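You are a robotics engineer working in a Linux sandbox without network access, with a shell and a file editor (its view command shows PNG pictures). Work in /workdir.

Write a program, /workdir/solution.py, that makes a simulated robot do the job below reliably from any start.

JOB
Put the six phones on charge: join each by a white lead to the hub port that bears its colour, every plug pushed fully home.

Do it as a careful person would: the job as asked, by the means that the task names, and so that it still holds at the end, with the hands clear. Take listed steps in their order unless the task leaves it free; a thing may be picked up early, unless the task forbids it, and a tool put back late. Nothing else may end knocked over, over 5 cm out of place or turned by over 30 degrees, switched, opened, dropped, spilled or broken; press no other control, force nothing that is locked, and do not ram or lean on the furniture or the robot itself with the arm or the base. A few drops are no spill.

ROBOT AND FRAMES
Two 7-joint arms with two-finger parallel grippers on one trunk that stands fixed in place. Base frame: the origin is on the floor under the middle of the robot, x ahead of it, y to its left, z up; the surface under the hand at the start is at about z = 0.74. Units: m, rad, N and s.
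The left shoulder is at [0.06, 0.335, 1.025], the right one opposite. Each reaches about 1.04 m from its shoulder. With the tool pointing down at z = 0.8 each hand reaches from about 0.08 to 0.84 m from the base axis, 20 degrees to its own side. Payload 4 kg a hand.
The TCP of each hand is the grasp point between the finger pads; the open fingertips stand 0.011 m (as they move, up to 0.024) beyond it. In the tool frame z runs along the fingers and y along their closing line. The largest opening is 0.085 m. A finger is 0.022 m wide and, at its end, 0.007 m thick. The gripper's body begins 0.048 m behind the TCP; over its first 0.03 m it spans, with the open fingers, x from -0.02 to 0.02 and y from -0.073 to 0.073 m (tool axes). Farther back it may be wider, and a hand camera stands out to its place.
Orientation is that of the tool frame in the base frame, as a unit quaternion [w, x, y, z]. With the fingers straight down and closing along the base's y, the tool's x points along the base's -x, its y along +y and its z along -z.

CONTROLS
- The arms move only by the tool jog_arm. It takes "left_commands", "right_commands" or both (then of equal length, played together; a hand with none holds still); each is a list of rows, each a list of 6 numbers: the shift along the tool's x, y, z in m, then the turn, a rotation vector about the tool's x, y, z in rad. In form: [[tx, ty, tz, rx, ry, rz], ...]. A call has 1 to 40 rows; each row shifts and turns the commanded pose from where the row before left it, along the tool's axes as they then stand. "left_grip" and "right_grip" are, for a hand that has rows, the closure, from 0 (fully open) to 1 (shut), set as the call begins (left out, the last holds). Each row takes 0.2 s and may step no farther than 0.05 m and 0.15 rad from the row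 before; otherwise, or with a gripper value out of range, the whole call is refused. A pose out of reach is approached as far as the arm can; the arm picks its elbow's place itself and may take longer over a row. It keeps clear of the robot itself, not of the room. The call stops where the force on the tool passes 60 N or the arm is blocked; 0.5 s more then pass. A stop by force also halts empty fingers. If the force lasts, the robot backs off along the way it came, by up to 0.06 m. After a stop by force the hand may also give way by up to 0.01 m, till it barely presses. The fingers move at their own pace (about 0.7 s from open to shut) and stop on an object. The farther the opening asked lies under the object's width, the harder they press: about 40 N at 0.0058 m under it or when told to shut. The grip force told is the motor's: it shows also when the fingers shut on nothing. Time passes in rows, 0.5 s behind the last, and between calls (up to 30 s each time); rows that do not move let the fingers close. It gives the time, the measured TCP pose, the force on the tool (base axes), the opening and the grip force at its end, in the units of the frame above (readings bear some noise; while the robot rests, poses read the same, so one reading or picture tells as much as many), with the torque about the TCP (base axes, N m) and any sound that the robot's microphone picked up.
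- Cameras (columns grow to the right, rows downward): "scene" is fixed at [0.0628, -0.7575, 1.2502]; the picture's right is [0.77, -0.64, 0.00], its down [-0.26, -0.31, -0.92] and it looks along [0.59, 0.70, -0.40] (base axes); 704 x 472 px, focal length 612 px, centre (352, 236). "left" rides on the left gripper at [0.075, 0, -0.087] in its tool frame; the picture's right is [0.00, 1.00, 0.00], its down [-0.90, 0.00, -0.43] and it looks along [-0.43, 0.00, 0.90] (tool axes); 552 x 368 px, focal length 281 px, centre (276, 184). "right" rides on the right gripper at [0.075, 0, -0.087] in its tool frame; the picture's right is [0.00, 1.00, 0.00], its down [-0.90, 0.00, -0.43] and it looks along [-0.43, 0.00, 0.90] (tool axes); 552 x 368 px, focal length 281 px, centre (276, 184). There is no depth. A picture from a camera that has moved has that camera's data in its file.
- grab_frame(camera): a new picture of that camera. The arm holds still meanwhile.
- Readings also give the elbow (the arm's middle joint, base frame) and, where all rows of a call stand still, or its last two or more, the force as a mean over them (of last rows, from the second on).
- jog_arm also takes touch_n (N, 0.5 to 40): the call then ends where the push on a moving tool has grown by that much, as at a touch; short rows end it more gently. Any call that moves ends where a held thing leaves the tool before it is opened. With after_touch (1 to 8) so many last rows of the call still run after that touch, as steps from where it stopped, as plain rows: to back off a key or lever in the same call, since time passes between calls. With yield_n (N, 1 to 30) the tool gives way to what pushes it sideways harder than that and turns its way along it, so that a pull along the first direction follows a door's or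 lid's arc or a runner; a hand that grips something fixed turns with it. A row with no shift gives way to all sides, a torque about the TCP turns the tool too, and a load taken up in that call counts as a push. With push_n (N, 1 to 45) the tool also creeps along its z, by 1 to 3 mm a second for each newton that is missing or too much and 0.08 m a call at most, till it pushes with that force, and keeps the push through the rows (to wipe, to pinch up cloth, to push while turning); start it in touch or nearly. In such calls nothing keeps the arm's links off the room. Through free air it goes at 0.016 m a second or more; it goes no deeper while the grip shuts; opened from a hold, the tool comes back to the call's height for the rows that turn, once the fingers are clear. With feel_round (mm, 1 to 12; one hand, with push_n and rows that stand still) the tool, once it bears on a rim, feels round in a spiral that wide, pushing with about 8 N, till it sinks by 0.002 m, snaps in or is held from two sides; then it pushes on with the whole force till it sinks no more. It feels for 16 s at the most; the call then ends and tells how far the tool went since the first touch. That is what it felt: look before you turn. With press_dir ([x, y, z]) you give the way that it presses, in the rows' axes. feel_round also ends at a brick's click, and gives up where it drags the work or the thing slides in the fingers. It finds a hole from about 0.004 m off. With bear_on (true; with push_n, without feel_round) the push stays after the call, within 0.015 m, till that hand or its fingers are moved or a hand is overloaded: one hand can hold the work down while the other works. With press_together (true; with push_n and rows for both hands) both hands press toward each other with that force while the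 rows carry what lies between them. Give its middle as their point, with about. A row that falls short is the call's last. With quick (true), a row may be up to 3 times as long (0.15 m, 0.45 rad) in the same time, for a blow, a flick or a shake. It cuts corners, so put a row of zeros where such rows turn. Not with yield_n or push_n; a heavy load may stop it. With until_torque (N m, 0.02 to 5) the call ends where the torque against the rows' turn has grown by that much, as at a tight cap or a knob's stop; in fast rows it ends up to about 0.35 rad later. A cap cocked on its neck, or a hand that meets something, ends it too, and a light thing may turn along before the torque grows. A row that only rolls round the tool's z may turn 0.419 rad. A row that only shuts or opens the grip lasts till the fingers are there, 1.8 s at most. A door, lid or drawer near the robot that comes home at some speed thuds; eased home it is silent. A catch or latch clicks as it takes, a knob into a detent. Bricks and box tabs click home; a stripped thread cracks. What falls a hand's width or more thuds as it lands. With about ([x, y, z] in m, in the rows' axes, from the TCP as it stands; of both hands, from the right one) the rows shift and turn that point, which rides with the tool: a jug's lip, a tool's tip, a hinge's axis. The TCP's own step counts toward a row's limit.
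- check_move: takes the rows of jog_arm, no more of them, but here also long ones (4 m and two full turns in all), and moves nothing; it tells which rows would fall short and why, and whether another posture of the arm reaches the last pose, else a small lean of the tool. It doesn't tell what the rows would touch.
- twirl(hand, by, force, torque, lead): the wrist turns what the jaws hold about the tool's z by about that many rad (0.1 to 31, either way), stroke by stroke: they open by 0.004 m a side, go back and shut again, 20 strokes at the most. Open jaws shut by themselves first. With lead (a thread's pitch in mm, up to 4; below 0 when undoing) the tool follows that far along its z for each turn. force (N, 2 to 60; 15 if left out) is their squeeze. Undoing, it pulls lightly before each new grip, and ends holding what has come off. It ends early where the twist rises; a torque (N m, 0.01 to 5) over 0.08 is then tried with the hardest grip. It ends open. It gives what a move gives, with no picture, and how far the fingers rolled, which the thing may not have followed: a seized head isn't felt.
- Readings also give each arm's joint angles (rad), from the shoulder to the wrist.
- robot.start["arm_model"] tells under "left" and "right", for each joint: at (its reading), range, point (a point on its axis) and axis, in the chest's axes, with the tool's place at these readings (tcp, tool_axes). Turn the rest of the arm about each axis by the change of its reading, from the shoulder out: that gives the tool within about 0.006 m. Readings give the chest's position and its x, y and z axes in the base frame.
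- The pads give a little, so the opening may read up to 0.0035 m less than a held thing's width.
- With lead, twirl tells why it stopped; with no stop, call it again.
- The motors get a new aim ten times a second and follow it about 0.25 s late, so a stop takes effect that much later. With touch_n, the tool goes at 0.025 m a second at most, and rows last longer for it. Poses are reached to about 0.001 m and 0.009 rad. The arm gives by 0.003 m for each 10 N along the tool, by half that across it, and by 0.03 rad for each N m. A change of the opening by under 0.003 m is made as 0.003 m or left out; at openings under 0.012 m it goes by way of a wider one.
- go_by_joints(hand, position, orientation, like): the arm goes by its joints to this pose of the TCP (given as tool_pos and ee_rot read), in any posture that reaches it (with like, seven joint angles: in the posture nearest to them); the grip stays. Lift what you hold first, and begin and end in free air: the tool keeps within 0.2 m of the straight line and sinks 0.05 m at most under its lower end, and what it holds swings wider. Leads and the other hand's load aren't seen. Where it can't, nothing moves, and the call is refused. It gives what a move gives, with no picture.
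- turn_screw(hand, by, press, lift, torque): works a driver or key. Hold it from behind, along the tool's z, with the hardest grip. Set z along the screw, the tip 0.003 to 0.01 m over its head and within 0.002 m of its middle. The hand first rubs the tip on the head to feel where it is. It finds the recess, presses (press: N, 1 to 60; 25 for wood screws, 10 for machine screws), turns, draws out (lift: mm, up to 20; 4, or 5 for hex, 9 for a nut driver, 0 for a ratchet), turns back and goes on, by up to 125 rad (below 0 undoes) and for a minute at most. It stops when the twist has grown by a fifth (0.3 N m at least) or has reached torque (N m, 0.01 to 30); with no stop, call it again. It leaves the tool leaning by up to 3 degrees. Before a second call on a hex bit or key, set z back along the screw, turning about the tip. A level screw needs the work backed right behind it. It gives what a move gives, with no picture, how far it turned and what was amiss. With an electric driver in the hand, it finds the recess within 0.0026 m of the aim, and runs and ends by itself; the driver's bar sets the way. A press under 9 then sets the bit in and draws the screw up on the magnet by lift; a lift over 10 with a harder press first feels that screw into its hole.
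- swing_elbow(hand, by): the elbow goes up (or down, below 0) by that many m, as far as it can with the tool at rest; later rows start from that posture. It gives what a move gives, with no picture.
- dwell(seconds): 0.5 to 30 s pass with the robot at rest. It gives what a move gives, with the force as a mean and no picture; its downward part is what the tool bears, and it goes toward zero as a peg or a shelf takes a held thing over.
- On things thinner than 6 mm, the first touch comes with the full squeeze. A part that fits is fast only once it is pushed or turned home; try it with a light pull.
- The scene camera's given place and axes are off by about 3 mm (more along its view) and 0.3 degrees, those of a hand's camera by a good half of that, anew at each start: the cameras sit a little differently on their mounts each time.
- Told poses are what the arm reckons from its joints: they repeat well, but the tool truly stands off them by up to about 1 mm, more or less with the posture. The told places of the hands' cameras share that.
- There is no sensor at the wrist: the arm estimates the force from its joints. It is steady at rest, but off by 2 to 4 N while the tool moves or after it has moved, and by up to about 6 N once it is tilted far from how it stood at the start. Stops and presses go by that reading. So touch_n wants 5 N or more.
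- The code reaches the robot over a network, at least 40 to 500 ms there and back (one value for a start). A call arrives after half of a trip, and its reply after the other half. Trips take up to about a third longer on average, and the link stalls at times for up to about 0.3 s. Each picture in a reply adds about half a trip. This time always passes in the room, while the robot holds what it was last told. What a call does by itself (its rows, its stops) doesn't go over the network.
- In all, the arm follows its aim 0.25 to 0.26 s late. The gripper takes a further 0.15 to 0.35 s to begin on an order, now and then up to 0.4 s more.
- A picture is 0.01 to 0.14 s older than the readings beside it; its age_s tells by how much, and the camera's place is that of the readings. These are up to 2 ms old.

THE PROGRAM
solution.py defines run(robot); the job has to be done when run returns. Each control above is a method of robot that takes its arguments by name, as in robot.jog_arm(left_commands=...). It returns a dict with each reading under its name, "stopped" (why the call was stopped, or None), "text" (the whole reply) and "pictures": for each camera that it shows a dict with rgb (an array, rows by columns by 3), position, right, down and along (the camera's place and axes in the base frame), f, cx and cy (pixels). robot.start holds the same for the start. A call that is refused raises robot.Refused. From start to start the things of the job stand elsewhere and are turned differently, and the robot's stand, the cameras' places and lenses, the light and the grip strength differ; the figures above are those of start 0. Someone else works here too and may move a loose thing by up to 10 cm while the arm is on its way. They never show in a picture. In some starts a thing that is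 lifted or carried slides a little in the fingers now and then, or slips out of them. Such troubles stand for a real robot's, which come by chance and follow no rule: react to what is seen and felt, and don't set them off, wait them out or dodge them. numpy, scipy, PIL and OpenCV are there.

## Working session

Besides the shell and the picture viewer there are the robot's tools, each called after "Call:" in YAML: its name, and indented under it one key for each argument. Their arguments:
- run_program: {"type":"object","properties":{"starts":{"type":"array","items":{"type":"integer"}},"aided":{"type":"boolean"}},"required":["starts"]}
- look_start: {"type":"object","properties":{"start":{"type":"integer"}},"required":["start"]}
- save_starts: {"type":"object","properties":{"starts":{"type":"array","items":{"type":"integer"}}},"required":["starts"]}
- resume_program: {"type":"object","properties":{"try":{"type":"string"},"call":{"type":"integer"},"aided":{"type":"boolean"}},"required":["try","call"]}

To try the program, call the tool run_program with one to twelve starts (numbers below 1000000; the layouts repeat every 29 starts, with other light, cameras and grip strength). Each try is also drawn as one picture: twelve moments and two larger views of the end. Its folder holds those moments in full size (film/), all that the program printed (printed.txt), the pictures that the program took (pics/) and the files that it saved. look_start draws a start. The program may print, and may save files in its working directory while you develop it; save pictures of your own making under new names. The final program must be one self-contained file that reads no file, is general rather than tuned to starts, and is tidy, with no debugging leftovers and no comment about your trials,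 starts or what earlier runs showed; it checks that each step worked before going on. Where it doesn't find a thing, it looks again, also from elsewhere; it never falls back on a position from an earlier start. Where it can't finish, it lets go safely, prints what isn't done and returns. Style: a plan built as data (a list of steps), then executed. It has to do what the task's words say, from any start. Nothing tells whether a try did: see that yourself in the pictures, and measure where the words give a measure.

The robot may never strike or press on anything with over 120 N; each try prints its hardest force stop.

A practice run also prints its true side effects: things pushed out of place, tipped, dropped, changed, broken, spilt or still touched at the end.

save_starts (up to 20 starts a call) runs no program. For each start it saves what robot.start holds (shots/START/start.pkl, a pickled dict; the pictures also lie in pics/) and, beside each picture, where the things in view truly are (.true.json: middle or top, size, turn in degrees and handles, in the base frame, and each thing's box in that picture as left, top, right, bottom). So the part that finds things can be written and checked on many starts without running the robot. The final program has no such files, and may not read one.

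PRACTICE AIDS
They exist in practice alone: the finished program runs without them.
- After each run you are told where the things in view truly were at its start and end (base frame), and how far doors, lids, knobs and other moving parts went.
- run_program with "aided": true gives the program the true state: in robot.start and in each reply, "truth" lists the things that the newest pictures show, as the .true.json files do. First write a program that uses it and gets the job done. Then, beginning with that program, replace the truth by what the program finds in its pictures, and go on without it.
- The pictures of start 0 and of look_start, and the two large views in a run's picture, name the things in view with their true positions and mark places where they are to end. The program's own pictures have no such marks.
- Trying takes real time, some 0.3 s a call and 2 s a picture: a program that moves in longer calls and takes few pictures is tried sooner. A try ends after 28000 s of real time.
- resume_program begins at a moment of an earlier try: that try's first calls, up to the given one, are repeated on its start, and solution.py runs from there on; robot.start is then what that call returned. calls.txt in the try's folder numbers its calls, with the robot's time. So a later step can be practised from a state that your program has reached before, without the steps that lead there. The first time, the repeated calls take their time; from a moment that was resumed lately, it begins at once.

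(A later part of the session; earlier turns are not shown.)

```bash
cd /workdir && wc -l src/*.py && cat src/g_job.py
```

```text
   107 src/a_base.py
   259 src/b_arm.py
   149 src/c_view.py
   151 src/d_site.py
   310 src/e_plugs.py
   227 src/f_hand.py
   782 src/g_job.py
    86 src/h_plan.py
    78 src/z_dev.py
  2149 total
# ---------------------------------------------------------------- the job

LEAN = 35               # of the fingers from the axis of a plug that is held for plugging in
MOST_LEAN = 42
SLANT = 25              # of a lead from upright while it is pulled taut
DOWNWARD = underhand(0, 0)
PAD_CORNER = vec(PAD_HALF, 0, FINGER_END)
FRONT = -0.1            # the free strip in front of the hub
HANG_HEIGHT = 0.06      # of a hanging plug while it is taken
CARRY_HEIGHT = 0.19     # of a hanging plug while it is carried
CROSS_HEIGHT = 0.34     # of both plugs while a lead is carried over the phones
APPROACH = vec(0.02, 0, 0.085), vec(0, 0, 0.025)    # where a held plug stops on its way to a socket
HOVER = 6 * MM
PEEKS = ((0, 0, HOVER), (0, -0.025, 0.018), (0, 0, 0.04), (0, -0.04, 0.04), (0, 0.02, 0.045))
MOUTH = 1.25 * MM       # a tip that is deeper than this has entered a socket
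DITHER = ((0, 0), (0, 0), (0.8, 0), (-0.8, 0), (0, 0.7), (0, -0.7), (1.6, 0), (-1.6, 0), (0, 1.6), (0, -1.6))
OVERLOOKS = ((0.2, 0.26), (0.3, 0.1), (0, 0.24))
# The room that a seated plug and the start of its cord take up over a socket.
SEATED = {LARGE: ((-0.008, -0.008, 0), (0.008, 0.008, 0.03)), SMALL: ((-0.02, -0.012, 0), (0.02, 0.04, 0.06))}


def held_at(lean):
    """A plug held for plugging in, in the tool frame: the pads' lowest corners lie just behind its front face."""
    return Pose(PAD_CORNER + 4 * MM * turn(Y, lean) @ Z, turn(Y, lean))


def lean_of(plug):
    """The angle from the fingers to the plug that they hold."""
    return float(np.degrees(np.arctan2(plug.rot[0, 2], plug.rot[2, 2])))


def pitch_of(plug):
    """By how much the tip of a hanging plug is raised toward the plug's x."""
    return float(np.degrees(np.arctan2(plug.rot[2, 0], -plug.rot[2, 2])))


def grip_for(hand, plug, lean=LEAN):
    """The tool's pose for taking a hanging plug, clear of its cord and of the table."""
    pitch = pitch_of(plug)
    lean = min(max(lean, 32 + pitch), hand.most_lean)
    return plug * held_at(np.clip(lean, 24 + pitch, 65 + pitch)).inverse()


def fingertips_on(place, rot):
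    """The pose, with these tool axes, in which the lowest edge of the shut fingers is at a place."""
    return Pose(place - rot @ vec(-np.sign(rot[2, 0]) * PAD_HALF, 0, FINGER_END), rot)


def picked_off_table(hand):
    return lean_of(hand.plug) > 50


def hanging_from(hand, rot, place):
    """The pose, with these tool axes, from which a hand lets the free plug of its lead hang at a place."""
    out = -rot @ hand.plug.rot[:, 2]
    bend = np.arccos(np.clip(-out[2], -1, 1))
    aside = 0.036 * np.sin(bend / 2) + 0.031 * np.sin(bend)
    drop = LEAD_LENGTH + 0.022 - 0.036 * (1 - np.cos(bend / 2)) - 0.031 * (1 - np.cos(bend))
    return Pose(place - rot @ hand.plug.pos - aside * unit(out * vec(1, 1, 0) + 1e-9) + drop * Z, rot)


class Job:
    def __init__(self, robot):
        self.rig = Rig(robot)
        self.hub = self.table = None
        self.links, self.link = [], None
        self.not_leads = []     # blocks that are passed over in the search for loose plugs
        self.bare = set()       # overlooks from which no plug was seen
        self.tried = []         # places where a hand has reached for a plug
        self.drags = []         # places from which a plug was drawn away, and by what shift
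        self.attempt = 0        # how often the present step has been tried before
        self.muddled = False    # whether a step keeps failing with the lead as it is held
        self.pops_checked = 0

    def facing(self, hand):
        """The heading in which a hand points across the table at the other one."""
        return bearing(self.hub.rot[:, 0]) - 90 * hand.side

    def before_robot(self, x, y, z):
        """A place over the table, with x counted from the hub and y from the middle of the robot."""
        return self.table.point([x, self.table.local(np.zeros(3))[1] + y, z])

    def reaches_socket(self, hand, held):
        """Whether a hand reaches its next socket with a plug held at this pose."""
        mouth = Pose(self.link.holes[hand.kind], self.hub.rot @ DOWNWARD) * held.inverse()
        return len(hand.arm.postures(mouth)[0]) > 0

    def turn_to(self, link):
        self.link = link
        for hand in self.rig.hands:
            leans = (lean for lean in range(MOST_LEAN, 28, -1) if self.reaches_socket(hand, held_at(lean + 2)))
            hand.most_lean = next(leans, 28)

    def held_amiss(self):
        return any(hand.plug and (hand.wrong_end or self.muddled) for hand in self.rig.hands)

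    def well_held(self, hand):
        """Whether a hand holds its plug so that it can push it home."""
        if hand.plug is None or hand.doubtful:
            return False
        across, _, behind = hand.plug.local(PAD_CORNER) / MM
        return (-6 < across < 8.5 and -9 < behind < -1.2 and 22 < lean_of(hand.plug) < MOST_LEAN + 2
                and self.reaches_socket(hand, hand.plug))

    # ------------------------------------------------------------ looking round

    def measure_cameras(self):
        for hand in self.rig.hands:
            hand.look()
            for x in (0.35, 0.45, 0.55):
                if hand.mount is CAMERA:
                    hand.look_down(vec(x, 0.35 * hand.side, 1.27))

    def survey(self):
        left, right = self.rig.hands
        self.measure_cameras()
        right.go(Pose(vec(0.42, -0.36, 1.15), right.pose.rot))
        for eye in ((0.42, 0, 1.27), (0.5, -0.08, 1.22), (0.36, 0.1, 1.22)):
            rough = find_hub(left.look_down(vec(*eye) + 0.01 * self.attempt * Y))
            if rough is None:
                continue
            views = []
            for closer in ((0.03, -0.07, 0.42), (0.03, 0.07, 0.42), (0.06, 0.05, 0.35), (0.06, -0.05, 0.35)):
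                views.append(left.look_down(rough.point(closer)))
                hub = len(views) > 1 and measure_hub(views, rough)
                sockets = find_sockets(views, hub) if hub else []
                links = len(sockets) == len(PORT_ROW) and read_colours(views, hub, sockets)
                if links:
                    self.hub, self.table, self.links = hub, hub.shifted(-HUB_HEIGHT * Z), links
                    self.map_obstacles()
                    return
        raise Setback("the hub and the six phones were not found")

    def map_obstacles(self):
        tops = np.array([self.table.local(link.holes[SMALL]) for link in self.links])
        low, high = tops.min(0), tops.max(0)
        phones = [Block(self.table, (x - 0.007, y - 0.04, 0), (x + 0.007, y + 0.04, z), 0.03) for x, y, z in tops]
        hub = Block(self.table, (-0.04, -0.137, 0), (0.023, 0.137, HUB_HEIGHT), 0.03)
        rack = Block(self.table, (low[0] - 0.025, low[1] - 0.05, 0), (high[0] + 0.035, high[1] + 0.05, 0.07), 0.03)
        seated = [Block(Pose(link.holes[kind], self.hub.rot), *SEATED[kind], 0.02)
                  for link in self.links for kind in link.plugged]
        self.not_leads = [hub, *phones, *seated, Block(self.table, (-0.02, -0.153, 0), (0.005, 0.153, 0.006), 0)]
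        self.rig.blocks = [TRUNK, hub, rack, *phones, *seated, Block(self.table, (-1, -1, -0.2), (1, 1, 0), 0.02),
                           Block(self.table, (0.45, -1, 0), (1, 1, 2), 0.03)]
        if seated:
            nearest = min(self.table.local(block.frame.pos)[1] for block in seated)
            corners = (-0.02, nearest - 0.03, 0), (high[0] + 0.07, high[1] + 0.07, high[2] + 0.07)
            self.rig.blocks.append(Block(self.table, *corners, 0.02, -np.inf))

    def pops_heard(self):
        return sum("pop" in sound for sound in self.rig.sounds)

    def look_for_empty_sockets(self):
        """After a plug was heard to come out, find out which."""
        left, right = self.rig.hands
        self.park(right)
        views = [left.look_down(self.hub.point([x, y, 0.46])) for x, y in ((0.03, -0.07), (0.06, 0), (0.03, 0.07))]
        for link in self.links:
            link.plugged = {kind for kind in link.plugged
                            if locate_hole(views, Pose(link.holes[kind], self.hub.rot), kind, 0.005) is None}
        self.pops_checked = self.pops_heard()
        self.map_obstacles()

    def park(self, hand):
        hand.go_any([Pose(self.before_robot(x, y * hand.side, z), underhand(self.facing(hand), LEAN))
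                     for y, z in ((0.3, 0.36), (0.38, 0.38), (0.45, 0.42)) for x in (0, 0.1)])

    def hands_clear(self):
        return all(abs(hand.pose.pos[1]) > 0.28 and self.table.local(hand.pose.pos)[2] > 0.3 for hand in self.rig.hands)

    def draw_back(self):
        for hand in self.rig.hands:
            self.park(hand)

    def free_cord(self):
        """Open fingers that have lost their plug, since they may have shut on its cord."""
        next(hand for hand in self.rig.hands if hand.slipped).let_hang(0.03)

    def let_go(self):
        """Lay down what the hands still hold, beside the phones or in front of the hub, and draw them back."""
        if any(hand.plug for hand in self.rig.hands) and not self.link.plugged:
            with contextlib.suppress(Setback):
                self.lay_out()
        for hand in sorted((hand for hand in self.rig.hands if hand.plug), key=lambda hand: hand.pose.pos[2]):
            with contextlib.suppress(Setback):
                if not hand.other.plug:
                    self.park(hand.other)
                    rots = underhand(self.facing(hand), LEAN), overhand(self.facing(hand), 20)
                    hand.go_any([Pose(self.table.point([FRONT, y * hand.side, 0.06]), rot)
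                                 for y in (0.1, 0) for rot in rots], stray=0.08)
            with contextlib.suppress(Setback):
                hand.let_hang()
        with contextlib.suppress(Setback):
            self.draw_back()

    # ------------------------------------------------------------ picking a lead up

    def pinch_pose(self, place, heading, tilt):
        """The tool's pose for taking a lying plug by its narrow sides, fingertips on the table."""
        rot = overhand(heading, tilt)
        corner = vec(*place[:2], self.table.pos[2]) - (0.011 - tilt * 0.0002) * along(heading)
        return Pose(corner - rot @ vec(-PAD_HALF, 0, FINGER_END), rot)

    def best_tilt(self, hand, plug):
        """How awkward a lying plug is to take, and with what tilt of the fingers it is least so."""
        planner = hand.planner(alone=True, opening=0.03)
        pinches = {tilt: self.pinch_pose(plug.pos, plug.heading, tilt).shifted(2 * MM * Z) for tilt in (0, 15, 30)}
        return min((planner.effort(pinch, pinch.backed(0.08)) + tilt / 100, tilt) for tilt, pinch in pinches.items())

    def tries_at(self, plug):
        return sum(norm(plug.pos - place) < 0.015 for place in self.tried)

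    def drawbacks(self, hand, plug):
        """What speaks against taking this plug next. Outer leads go first, lest they be swept off the table."""
        outward = hand.side * self.table.local(plug.pos)[1]
        return (0.3 * min(self.best_tilt(hand, plug)[0], 7) + 3 * plug.crowding + 4 * max(0, 0.4 - outward)
                + 3 * (outward < 0) + 4.5 * (plug.score < 0.8) + 2.5 * (plug.kind is not hand.kind)
                + 1.2 * self.tries_at(plug))

    def overlook(self, hand, x, y):
        """Look down on a part of the table on a hand's side; give the plugs there, each with its drawbacks."""
        self.park(hand.other)
        hand.open_to(FULL_OPENING)
        try:
            view = hand.look_down(self.table.point([x, y * hand.side, 0.41]), 12)
        except NoWay:
            return []
        area = self.table.shifted(self.hub.rot @ vec(x - 0.04, (y - 0.03) * hand.side, 0))
        plugs = lying_plugs(view, area, 0.22, 0.27, self.not_leads)
        print('  plugs', hand.name, (x, y), *[f'{p.kind.name[0]}{self.table.local(p.pos)[:2].round(3)} {p.heading:.0f} {p.score:.2f} {p.crowding:.2f} c{self.drawbacks(hand, p):.2f};' for p in plugs])  # DEV
        return [(self.drawbacks(hand, plug), hand, plug) for plug in plugs]

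    def choose_plug(self):
        """Look for a plug on the table, on the left side first; give the hand that is to take it, and the plug."""
        best, bare = (np.inf, None, None), set(self.bare)
        for again, hand in itertools.product((False, True), self.rig.hands):
            for spot in OVERLOOKS:
                if ((hand, spot) in bare) == again and best[0] > 2.3:
                    choices = self.overlook(hand, *spot)
                    best = min([best] + choices, key=lambda choice: choice[0])
                    if all(choice[0] > 4.5 for choice in choices):
                        self.bare.add((hand, spot))
            if best[0] <= 4.5:
                break
        if best[1] is None:
            raise Setback("no loose lead was found")
        return best[1:]

    def come_down(self, hand, pose):
        """Go to a little short of a pose on the table, if need be from straight above."""
        try:
            hand.go(pose.backed(0.08), then=pose)
        except NoWay:
            above = [pose.backed(0.08).shifted(z * Z) for z in (0.14, 0.08, 0.2)]
            hand.go_by_way_of(above, pose.backed(0.08), 0.15, None, pose)

    def look_closer(self, hand, plug):
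        """A lying plug as the hand sees it from just above."""
        near = Pose(vec(*plug.pos[:2], self.table.pos[2]), np.eye(3))
        seen = [other for other in lying_plugs(hand.look(), near, 0.03, 0.03, self.not_leads)
                if other.kind is plug.kind and abs(wrap(other.heading - plug.heading)) < 25]
        if not seen:
            raise Setback("the plug is not where it was")
        return min(seen, key=lambda other: norm(other.pos - plug.pos))

    def pick_up(self):
        """Take a lead by one of its plugs, or draw a plug free that the fingers can't get round."""
        hand, plug = self.choose_plug()
        tries, (effort, tilt) = self.tries_at(plug), self.best_tilt(hand, plug)
        self.tried.append(plug.pos)
        self.park(hand.other)
        if np.isinf(effort) or (tries + (plug.crowding > 0.45)) % 2:
            return self.drag_free(hand, plug)
        self.pinch(hand, plug, tilt, (4.5 if tries else 2.8) * MM)
        self.tried = [place for place in self.tried if norm(place - plug.pos) > 0.1]
        self.muddled = False

    def pinch(self, hand, plug, tilt, leeway):
        """Take a lying plug, unless something stops the fingertips more than leeway above the table."""
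        gape = plug.kind.body[1] + 0.012
        hand.open_to(gape)
        pinch = self.pinch_pose(plug.pos, plug.heading, tilt)
        self.come_down(hand, pinch)
        plug = self.look_closer(hand, plug)
        pinch = self.pinch_pose(plug.pos, plug.heading, tilt)
        hand.jog(pinch.backed(0.03))
< truncated lines 298-515 >
...               self.turn_lead(taker.other, station, station - 0.01 * Z, 70 * taker.side * (-1) ** self.attempt)
                continue
            yaw = wrap(bearing(plug.rot[:, 1]) - 90 - self.facing(taker))
            near = (np.abs(plug.pos - station) < (0.04, 0.06, 0.03)).all()
            if abs(yaw) < 35 + 5 * turns and near and np.isfinite(effort(plug)):
                return plug, views
            best = min((-25, -10, 10, 25), key=lambda goal: abs(goal) / 25 + abs(goal - yaw) / 100
                       + effort(Pose(station, turn(Z, goal - yaw) @ plug.rot)))
            print('   presenting anew', round(yaw), best, (plug.pos - station).round(3))  # DEV
            self.turn_lead(taker.other, plug.pos, station, best - yaw)
        raise Setback("the plug was not seen to hang handily")

    def close_in(self, taker, plug):
        """Bring the open fingers round a hanging plug; give its pose then, and the share of it that shows.

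        Where the plug backs away, the hand is pushing its cord and has to lean more."""
        for lean in (LEAN, MOST_LEAN):
            taker.jog(grip_for(taker, plug, lean), step=0.01)
            seen, share = follow_hanging(taker.look(), taker.kind, plug)
            self.report('near', seen, taker.kind, share)  # DEV
            backed = -plug.local(seen.pos)[0]
            if backed < 3.5 * MM:
                break
            print('   pushed', round(backed * 1e3, 1))  # DEV
        grip = grip_for(taker, seen, lean).shifted(backed * plug.rot[:, 0] * (backed > 3.5 * MM))
        if share > 0.35 and norm(grip.pos - taker.pose.pos) > 2 * MM:
            taker.jog(grip, step=5 * MM)
        return seen, share

    def catch(self, taker, station):
        """Shut the fingers on the plug that hangs at the station; give the share of it that shows then."""
        taker.open_to(0.04)
        plug, views = self.present(taker, station)
        taker.go(grip_for(taker, plug).backed(0.04), stray=0.03, then=grip_for(taker, plug))
        plug, share = refit_hanging(views + [taker.look()], taker.kind, plug)
        self.report('near', plug, taker.kind, share)  # DEV
        if share > 0.4:
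            plug, share = self.close_in(taker, plug)
        if share <= 0.35 or not taker.grip(plug, taker.kind):
            print('   width', taker.opening)  # DEV
            taker.let_hang()
            raise Setback("the fingers missed the hanging plug")
        return self.check_grip(taker, taker.look())

    def pull_taut(self, lower):
        """Pull a lead that both hands hold straight, up and away from the lower hand, and ease it off again."""
        upper, slant = lower.other, turn(along(self.facing(lower) + 90), SLANT)
        hold, pull, planner = upper.pose, 0.11 * slant @ Z, upper.planner()
        aslant = [hold.turned(slant, lower.pose.pos) * Pose(np.zeros(3), turn(Y, more)) for more in (0, -20, 20)]
        aslant.sort(key=lambda pose: planner.effort(pose, pose.shifted(pull)))
        tether = lower.pose.pos, norm(hold.pos - lower.pose.pos) + 0.015
        with contextlib.suppress(NoWay):
            upper.go_first(aslant, stray=0.05, tether=tether)
            slack = upper.pose
            upper.nudge(pull, step=4 * MM, touch_n=6)
            print('   taut', (upper.pose.pos - slack.pos).round(3), upper.force)  # DEV
            upper.jog(slack)
            upper.go(hold, stray=0.05, tether=tether)

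    def straighten(self, hand):
        """Bend the cord behind a plug that has just been caught against its kink, and pull it taut."""
        plug = hand.pose * hand.plug
        lean = np.clip(lean_of(hand.plug) + np.clip(pitch_of(plug), -30, 30) - SLANT, 5, 72)
        rots = [underhand(heading, lean - less) for less in (0, 10, 20, 30)
                for heading in (bearing(plug.rot[:, 1]) - 90, self.facing(hand), self.facing(hand) - 25 * hand.side)]
        with contextlib.suppress(NoWay):
            hand.go_first([Pose(plug.pos + 0.035 * Z - rot @ hand.plug.pos, rot) for rot in rots], stray=0.03)
        print('   bend', round(lean_of(hand.plug)), round(pitch_of(plug)), round(pitch_of(hand.pose * hand.plug)))  # DEV
        self.pull_taut(hand)

    def take(self, taker, station):
        """Take the plug that hangs at the station, tip first; anew if it doesn't look as it should in the fingers."""
        for enough in (0.48, 0.42, 0, 0):
            if self.catch(taker, station) > enough and self.well_held(taker):
                return
            self.straighten(taker)
            taker.let_hang()
        raise Setback("the plug could not be taken tip first")

    def check_grip(self, hand, view):
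        """Measure in a picture how a hand holds its plug; give the share of it that shows."""
        plug, share = follow_plug(view, hand.kind, hand.pose * hand.plug, 16)
        self.report('held', plug, hand.kind, share, hand)  # DEV
        hand.plug = hand.pose.inverse() * plug
        return share

    # ------------------------------------------------------------ plugging in

    def tool_for(self, hand, hole):
        """The tool's pose with the held plug's tip just at the mouth of a hole."""
        return Pose(hole + hand.kind.tip[2] * Z, self.hub.rot @ DOWNWARD) * hand.plug.inverse()

    def feel_rim(self, hand, hole):
        """Touch the top beside a socket with the held plug; give the tool's pose there."""
        beside = self.hub.rot @ vec(0, -0.021 if hand.kind is LARGE else -0.017, 0)
        hand.jog(self.tool_for(hand, hole).shifted(beside + 7 * MM * Z), step=0.01)
        felt = hand.nudge(-0.016 * Z, step=MM, touch_n=6)["stopped"]
        touching = hand.pose
        print('   touch', ((hand.tip - hole - beside) * 1e3).round(1), hand.force, bool(felt))  # DEV
        hand.nudge((HOVER + 2 * MM) * Z, step=3 * MM)
        if not felt:
            hand.doubtful = self.attempt > 0
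            raise Setback("the top beside the socket was not felt")
        return touching

    def aim(self, hand, hole, touching):
        """Look at a socket and at the tip from just above, or from aside where a cord hides it.

        Gives the socket's place as the tip has to meet it."""
        def on_rim(place):
            sight = place - self.tool_for(hand, place).shifted(HOVER * Z).point(hand.mount)
            return place + sight * ((touching * hand.plug).point(hand.kind.tip[2] * Z)[2] - place[2]) / sight[2]

        for shift in PEEKS:
            hand.jog(self.tool_for(hand, on_rim(hole)).shifted(self.hub.rot @ shift), step=0.01)
            view = hand.look()
            self.check_grip(hand, view)
            seen = spot_hole(view, Pose(on_rim(hole), self.hub.rot), hand.kind, 0.005)
            print('   aim', None if seen is None else ((seen - on_rim(hole)) * 1e3).round(1), round(spot_hole.c, 2))  # DEV
            if seen is not None:
                return seen
        return on_rim(hole)

    def press(self, hand, hole):
        """Push the held plug down and ease off again; tell whether it snapped home, and how deep it went."""
        rest, heard, pushed, snapped = hand.force, len(self.rig.sounds), 0, False
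        depth, force = hole[2] - hand.tip[2], 0
        first_depth = depth
        while force < (12 if depth < MOUTH else 52) and pushed < 0.09 and not (snapped and force > 15):
            aside = 0.6 * (hole - hand.tip) if depth < MOUTH else 0.15 * MM * (hand.force - rest)
            down = 3 * MM if depth < MOUTH else 4 * MM
            hand.nudge(vec(*aside[:2], -down), step=2 * MM)
            pushed += down
            depth, force = hole[2] - hand.tip[2], hand.force[2] - rest[2]
            snapped = any("snap" in sound for sound in self.rig.sounds[heard:])
            print('    push', ((hand.tip - hole) * 1e3).round(1), (hand.force - rest).round())  # DEV
        hand.nudge(max(pushed + first_depth - depth - 1.5 * MM, 0) * Z, step=4 * MM)
        return snapped, depth

    def push_home(self, hand, hole):
        """Push the held plug into a hole; tell whether it went home. A tip that meets the rim is lifted off.

        Where the plug stops short deep in the hole, the fingers take it farther back and push again."""
        hand.settle(self.tool_for(hand, hole).shifted(1.5 * MM * Z))
        snapped, depth = self.press(hand, hole)
        if not snapped and depth > hand.kind.tip[2] - 3.5 * MM:
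            print('   STUCK')  # DEV
            plug = hand.pose * hand.plug
            hand.release(hand.kind.body[1] + 0.006)
            hand.nudge(3.5 * MM * Z, step=2 * MM)
            if not hand.grip(plug, hand.kind):
                raise Slipped("the plug got away at the socket")
            snapped, depth = self.press(hand, hole)
            snapped = snapped or abs(depth - hand.kind.tip[2]) < MM
        if not snapped:
            hand.nudge((depth + HOVER + 2 * MM) * Z, step=2 * MM)
        return snapped

    def plug_in(self, hand, tether):
        hole, views = self.link.holes[hand.kind], []
        for shift in APPROACH:
            mouth = self.tool_for(hand, hole)
            if norm(mouth.pos + shift - hand.pose.pos) > 3 * MM:
                hand.go(mouth.shifted(shift), stray=0.04, tether=tether, then=mouth)
            views.append(hand.look())
            self.check_grip(hand, views[-1])
        seen = locate_hole(views, Pose(hole, self.hub.rot), hand.kind, 0.008)
        print('   hole', None if seen is None else ((seen - hole) * 1e3).round(1))  # DEV
        hole, felt_with = hole if seen is None else seen, None
        for dither in DITHER:
            for _ in range(3):
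                if felt_with is None or norm(hand.plug.pos - felt_with.pos) > MM:
                    felt_with, touching = hand.plug, self.feel_rim(hand, hole)
                    hole = self.aim(hand, hole, touching)
            if self.push_home(hand, hole + self.hub.rot @ vec(*dither, 0) * MM):
                break
            hole = self.aim(hand, hole, touching)
        else:
            hand.doubtful = True
            raise Setback("the plug did not go in")
        self.link.plugged.add(hand.kind)
        self.map_obstacles()
        hand.release(hand.kind.body[1] + 0.012)
        hand.jog(hand.pose.backed(0.07))
        hand.look()  # DEV

    def raised(self, pose):
        return Pose(vec(*pose.pos[:2], self.table.pos[2] + CROSS_HEIGHT), pose.rot)

    def cross_over(self, goals):
        """Lift the lead in both hands, carry it over the things on the table, and lower it to these poses."""
        low = min(self.rig.hands, key=lambda hand: hand.pose.pos[2])
        if self.hub.local(low.pose.pos)[0] < FRONT / 2:
            self.rig.go_together({hand: self.raised(self.grip_at(hand, low.pose.pos + 0.14 * hand.side * Y))
                                  for hand in self.rig.hands})
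        self.rig.go_together({hand: self.raised(goal) for hand, goal in goals.items()})
        self.rig.go_together(goals)

    def plug_phone(self):
        left, right = self.rig.hands
        socket = self.link.holes[SMALL]
        beside = self.hub.local(socket)[1] + 0.24
        wait = left.ranked([Pose(self.hub.point([x, beside, 0.24]), self.hub.rot @ underhand(heading, LEAN))
                            for x in (0.04, 0.1) for heading in (-60, -90)], alone=True)[0]
        self.cross_over({left: wait, right: self.tool_for(right, socket).shifted(APPROACH[0])})
        self.plug_in(right, (left.pose.pos, LEAD_SPAN))

    def plug_hub(self):
        left, right = self.rig.hands
        self.park(right)
        port, tether = self.link.holes[LARGE], (self.link.holes[SMALL], 0.36)
        mouth = self.tool_for(left, port)
        above = [Pose(port + self.hub.rot @ vec(-0.01, 0, z), self.hub.rot @ underhand(heading, lean))
                 for z in (0.22, 0.18) for heading in (0, -30, -60) for lean in (LEAN, 15)]
        left.go_by_way_of(above, mouth.shifted(APPROACH[0]), 0.05, tether, mouth)
        self.plug_in(left, tether)
        left.go_any([left.pose.shifted(vec(0, y, z)) for y in (0, 0.06) for z in (0.16, 0.1)], stray=0.04)

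    # ------------------------------------------------------------ taking a lead back

    def hold_phone_down(self):
        """Press the phone into its rack with the left fingertips, beside its plug."""
        hand = self.rig.left
        hand.open_to(0)
        top = self.link.holes[SMALL] + 0.03 * self.hub.rot[:, 1]
        presses = [fingertips_on(top + 0.01 * Z, axes(self.facing(hand), lean))
                   for axes, lean in ((overhand, 30), (underhand, 30), (overhand, 40), (overhand, 50))]
        presses = [press for press in presses if len(hand.arm.postures(press.shifted(-0.02 * Z))[0])] or presses
        hand.go_any([press.backed(0.08) for press in presses])
        hand.jog(hand.pose.backed(-0.08), step=0.01)
        hand.nudge(-0.016 * Z, step=1.5 * MM, touch_n=8)
        hand.bear_down(35)
        if hand.force[2] < 20 or abs(hand.pose.pos[2] - fingertips_on(top, hand.pose.rot).pos[2]) > 6 * MM:
            raise Setback("the fingers don't bear on the top of the phone")

    def pull_out(self, hand, plug, kind, grip):
        """Take a seated plug and pull it out of its socket."""
        hand.jog(grip, step=0.01)
        if not hand.grip(plug, kind):
            raise Setback("the fingers missed the seated plug")
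        pops = self.pops_heard()
        for _ in range(8):
            hand.nudge(8 * MM * Z, step=2 * MM)
            if self.pops_heard() > pops:
                hand.doubtful = True
                self.link.plugged.clear()
                self.map_obstacles()
                return hand.nudge(0.02 * Z)
            if hand.force[2] < -48 or hand.pose.pos[2] > grip.pos[2] + 0.015:
                break
        hand.jog(grip, step=2 * MM)
        hand.release(kind.body[1] + 0.014)
        raise Setback("the plug did not come out")

    def unplug(self):
        """Pull out the one plug of a lead whose other plug can't be put in, so as to begin with it anew.

        The hub is screwed down. A phone has to be held, and its plug is taken by its flat faces to leave room."""
        left, right = self.rig.hands
        if left.plug:
            left.let_hang(0.03)
        self.draw_back()
        if LARGE in self.link.plugged:
            hand, kind, plug = left, LARGE, Pose(self.link.holes[LARGE], self.hub.rot @ DOWNWARD)
            grip = plug * held_at(min(LEAN, left.most_lean)).inverse()
        else:
            hand, kind, plug = right, SMALL_FLAT, Pose(self.link.holes[SMALL], underhand(self.facing(right), 0))
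            grip = plug.shifted(-6 * MM * self.hub.rot[:, 1]) * held_at(MOST_LEAN).inverse()
        hand.open_to(kind.body[1] + 0.014)
        hand.go(grip.backed(0.08), then=grip)
        try:
            if hand is right:
                self.hold_phone_down()
            self.pull_out(hand, plug, kind, grip)
        finally:
            if hand is right:
                left.jog(left.pose.backed(0.08))
            if not hand.plug:
                hand.let_hang(kind.body[1] + 0.014)
```

```bash
cd /workdir && sed -n 296,520p src/g_job.py
```

```text
        hand.jog(hand.pose.backed(0.08))
        if not hand.plug:
            raise Setback("the fingers could not get round the plug")

    def ways_out(self, hand, plug):
        """Shifts that bring a lying plug to a free place within reach, the best first.

        They lead over nothing black, since the hub's mains cable would stop the plug."""
        sheet = Sheet(Pose(plug.pos, turn(Z, plug.heading)), 0.16, 0.16, 2 * MM)
        white = plug.view.flatten(sheet, np.clip(whiteness(plug.view, self.not_leads) / 0.3, 0, 1))
        dark = plug.view.flatten(sheet, darkness(plug.view))
        row, column = sheet.middle
        white[row - 14:row + 11, column - 5:column + 6] = 0
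        clutter, barrier = sheet.mean(white + dark, (0.05, 0.05)), sheet.mean(dark, (0.004, 0.004))
        crowding = sum(sheet.mean(white + 3 * dark, (0.026, 0.011), (0, side * (plug.kind.body[1] / 2 + 0.0075)))
                       for side in (1, -1))
        in_vain = [unit(way) for place, way in self.drags if norm(plug.pos - place) < 0.015]

        def drawbacks(way):
            x, y, _ = self.table.local(plug.pos + way)
            steps = np.linspace(0, (way @ sheet.frame.rot)[:2] / sheet.step, 61)
            path = tuple(np.round(sheet.middle + steps).astype(int).T)
            if not (FRONT < x < 0.33 and abs(y) < 0.38) or barrier[path].max() > 0.6:
                return np.inf
            effort = self.best_tilt(hand, replace(plug, pos=plug.pos + way))[0]
            return (0.3 * effort + 3 * crowding[path][-1] + 5 * clutter[path][-1] + 5 * clutter[path].mean()
                    + 4 * barrier[path].max() + 8 * abs(norm(way) - 0.05) - 0.2 * unit(way) @ along(plug.heading)
                    + 3 * sum(unit(way) @ other > 0.6 for other in in_vain))

        ways = [length * along(heading) for length in (0.025, 0.05, 0.08, 0.12) for heading in range(0, 360, 30)]
        costs = [drawbacks(way) for way in ways]
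        self.costs = sorted(costs)  # DEV
        return [ways[k] for k in np.argsort(costs) if np.isfinite(costs[k])]

    def drag_free(self, hand, plug):
        """Draw a lying plug to a better place, with the shut fingertips on its top."""
        hand.open_to(0)
        top = vec(*plug.pos[:2], self.table.pos[2] + plug.kind.body[0])
        presses = hand.ranked([fingertips_on(top, overhand(self.facing(hand) + aside * hand.side, lean))
                               for lean in (25, 5, 40, -20) for aside in (0, 30, 60, 90, -30)])
        planner = hand.planner()
        presses = [press for press in presses if np.isfinite(planner.effort(press, press.backed(0.08)))]
        for way, press in itertools.product(self.ways_out(hand, plug)[:16], presses):
            if np.isfinite(planner.effort(press.shifted(way))) and np.isfinite(planner.effort(press.shifted(way / 2))):
                with contextlib.suppress(NoWay):
                    self.come_down(hand, press)
                    break
        else:
            raise Setback("there is no room to draw the plug free")
        press = press.shifted((self.look_closer(hand, plug).pos - plug.pos) * (1, 1, 0))
        hand.jog(press.shifted(8 * MM * Z))
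        hand.nudge(-0.016 * Z, step=1.5 * MM, touch_n=6)
        print('   drag', hand.name, plug.kind.name, way.round(2), round((hand.pose.pos - press.pos)[2] * 1e3, 1))  # DEV
        hand.nudge(-2.5 * MM * Z)
        self.drags.append((plug.pos, way))
        hand.nudge(way, step=4 * MM, touch_n=15)
        hand.jog(hand.pose.backed(0.08))
        self.bare.clear()

    def carry(self, hand, spots, rots):
        """Let the free plug of a hanging lead hover over one of these spots, as high as need be or as it goes."""
        hand.go_first([pose for height in (CARRY_HEIGHT, 0.12, HANG_HEIGHT) for pose in hand.ranked(
            [hanging_from(hand, rot, self.table.point([x, y, height])) for x, y in spots for rot in rots])], stray=0.06)

    def lifting_axes(self, hand):
        """Tool axes with which a hand can hold its plug high over the table."""
        if picked_off_table(hand):
            return [overhand(-hand.side * heading, lean) for lean in (70, 85, 50) for heading in (45, 20, 0)]
        return [underhand(self.facing(hand) + aside * hand.side, lean)
                for lean in (LEAN, 55, 75) for aside in (0, 30, 60)]

    def lift_lead(self, hand):
        """Raise a held plug till the lead hangs free; off the table, midway between the phones and the table's side."""
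        ahead, y, z = self.table.local(hand.pose.pos)
        x = ahead
        if picked_off_table(hand):
            if x > FRONT / 2 or abs(y) > 0.2:
                x, y = np.clip(x, 0.03, 0.15), np.sign(y) * np.clip(abs(y), 0.24, 0.3)
            if z < 0.15:
                rots = [overhand(-hand.side * heading, lean) for lean in (20, 5) for heading in (20, 0, 45)]
                with contextlib.suppress(NoWay):
                    hand.go_first([pose for place in ([x, y, 0.16], [ahead, y, 0.16])
                                   for pose in hand.ranked([Pose(self.table.point(place), rot) for rot in rots])],
                                  stray=0.08)
        self.carry(hand, [(x - back, y) for back in (0, 0.08, -0.08)], self.lifting_axes(hand))

    def lay_out(self):
        """Lay the lead that is held down beside the phones, straight, and let go of it."""
        self.muddled = False
        if all(hand.plug for hand in self.rig.hands):
            self.hang_anew()
        hand = next(hand for hand in self.rig.hands if hand.plug)
        self.park(hand.other)
        self.lift_lead(hand)
        heading, sides = bearing(self.hub.rot[:, 0]), (0.3 * hand.side, 0.24 * hand.side)
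        hand.go_any([hanging_from(hand, overhand(heading, lean), self.table.point([x, y, 0.02]))
                     for y in sides for x in (-0.04, 0.02) for lean in (70, 50, 85)], stray=0.06)
        with contextlib.suppress(NoWay):
            hand.go_any([Pose(self.table.point([0.14, y, 0.27]), overhand(heading, lean))
                         for y in sides for lean in (45, 25)], stray=0.06)
        hand.go_any([self.pinch_pose(self.table.point([x, y, 0]), heading, tilt).shifted(0.02 * Z)
                     for y in sides for x in (0.27, 0.2) for tilt in (15, 30)], stray=0.06)
        hand.let_hang()
        self.bare.clear()

    # ------------------------------------------------------------ taking a hanging plug

    def grip_at(self, taker, place):
        return Pose(place, underhand(self.facing(taker), 0)) * held_at(LEAN).inverse()

    def lookout(self, taker, place, aside):
        """A pose from which the camera sees a hanging plug against the table."""
        heading = self.facing(taker) + aside * taker.side
        rot = underhand(heading, 25)
        return Pose(place + 0.17 * (Z - along(heading)) - rot @ CAMERA, rot)

    def station_for(self, taker):
        """A free place in front of the hub where this hand can take a hanging plug; another at each attempt."""
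        planner = taker.planner(alone=True, opening=0.04)

        def effort(place):
            grip = self.grip_at(taker, place)
            aside = min(planner.effort(self.lookout(taker, place, angle)) + (angle < 0) for angle in (35, -35))
            return planner.effort(grip, self.lookout(taker, place, 0)) + aside + 3 * abs(place[1])

        places = sorted((self.before_robot(FRONT, y, HANG_HEIGHT) for y in np.arange(-0.16, 0.17, 0.04)), key=effort)
        return places[self.attempt % 4]

    def holding_pose(self, holder, place):
        rot = overhand(self.facing(holder), 70) if picked_off_table(holder) else underhand(self.facing(holder), 5)
        return hanging_from(holder, rot, place)

    def hand_over(self):
        """Let the lead hang from the hand that holds it, and take its free plug with the other.

        Where that fails again and again, the plug may be caught among the phones and is lifted out from above."""
        holder = next(hand for hand in self.rig.hands if hand.plug)
        station = self.station_for(holder.other)
        hold = self.holding_pose(holder, station)
        self.park(holder.other)
        if self.attempt % 3 == 2:
            self.carry(holder, [(x, y * holder.side) for x in (0.11, 0.07) for y in (0, 0.06)], self.lifting_axes(holder))
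        elif norm(holder.pose.pos - hold.pos) > 0.13:
            self.lift_lead(holder)
        x, y, _ = self.table.local(holder.pose.pos)
        if x > 0:
            y = np.sign(y) * 0.22 if abs(y) > 0.16 else y
            self.carry(holder, [(x, y) for x in (FRONT, -0.05, 0)], (hold.rot, holder.pose.rot))
        if norm(holder.pose.pos - hold.pos) > 0.13:
            self.carry(holder, [self.table.local(station)[:2]], [hold.rot])
        holder.go(hold, stray=0.03)
        self.take(holder.other, station)

    def hang_anew(self):
        """Let the plug that is not well held hang from the other hand; give the hand that let go, and the place."""
        first = min(self.rig.hands, key=lambda hand: (self.well_held(hand), hand.pose.pos[2]))
        second, station = first.other, self.station_for(first)
        rolled = first.pose.pos[2] > second.pose.pos[2] + 0.3 and picked_off_table(first)
        if max(self.table.local(hand.pose.pos)[0] for hand in self.rig.hands) > 0.02:
            self.rig.go_together({hand: self.raised(hand.pose) for hand in self.rig.hands})
            self.rig.go_together({hand: self.raised(self.grip_at(hand, station + 0.14 * hand.side * Y))
                                  for hand in self.rig.hands})
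        elif rolled:
            rot = underhand(self.facing(first), np.clip(lean_of(first.plug) - 55, 5, LEAN))
            first.go(Pose(second.pose.pos + vec(0, 0.22 * first.side, 0.2), rot), stray=0.08,
                     tether=(second.pose.pos, 0.42))
        rot = underhand(self.facing(first), LEAN)
        self.rig.go_together({second: self.holding_pose(second, station),
                              first: Pose(station + 0.03 * Z - rot @ first.plug.pos, rot)}, span=0.41)
        if not picked_off_table(first):
            self.pull_taut(first)
        first.let_hang()
        if rolled:
            self.turn_lead(second, station, station, 40 * first.side)
        return first, station

    def grip_anew(self):
        self.take(*self.hang_anew())

    def turn_lead(self, holder, place, station, degrees):
        """Turn the plug that hangs at a place, as far as the arm can, and bring it to the station."""
        holder.go_first([holder.pose.turned(turn(Z, share * degrees), place).shifted(station - place)
                         for share in (1, 0.8, 0.6, 0.4, 0)], stray=0.04)

    def sight_hanging(self, taker, station):
        """Look at a hanging plug from two sides; again if the pictures don't agree, as it may still have swung."""
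        planner = taker.planner()
        aside = min((35, -35), key=lambda angle: planner.effort(self.lookout(taker, station, angle)) + (angle < 0))
        for enough in (0.68, 0.6):
            views = []
            for angle in (aside, 0):
                taker.go(self.lookout(taker, station, angle), stray=0.05, then=self.grip_at(taker, station))
                self.rig.wait(1 if views else 4)
                views.append(taker.look())
            plug, share = hanging_plug(views, station, taker.kind)
            if share > enough:
                return plug, views
            print('   again', round(share, 2))  # DEV
        return None, views

    def present(self, taker, station):
        """Have the other hand turn and shift the lead till its plug hangs handily; give it, and pictures of it."""
        def effort(plug):
            return taker.planner().effort(grip_for(taker, plug).backed(0.04), grip_for(taker, plug))

        for turns in range(4):
            plug, views = self.sight_hanging(taker, station)
            if plug is None:
                self.turn_lead(taker.other, station, station - 0.01 * Z, 70 * taker.side * (-1) ** self.attempt)
                continue
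            yaw = wrap(bearing(plug.rot[:, 1]) - 90 - self.facing(taker))
            near = (np.abs(plug.pos - station) < (0.04, 0.06, 0.03)).all()
            if abs(yaw) < 35 + 5 * turns and near and np.isfinite(effort(plug)):
                return plug, views
            best = min((-25, -10, 10, 25), key=lambda goal: abs(goal) / 25 + abs(goal - yaw) / 100
                       + effort(Pose(station, turn(Z, goal - yaw) @ plug.rot)))
            print('   presenting anew', round(yaw), best, (plug.pos - station).round(3))  # DEV
            self.turn_lead(taker.other, plug.pos, station, best - yaw)
        raise Setback("the plug was not seen to hang handily")

    def close_in(self, taker, plug):
        """Bring the open fingers round a hanging plug; give its pose then, and the share of it that shows.

        Where the plug backs away, the hand is pushing its cord and has to lean more."""
        for lean in (LEAN, MOST_LEAN):
```

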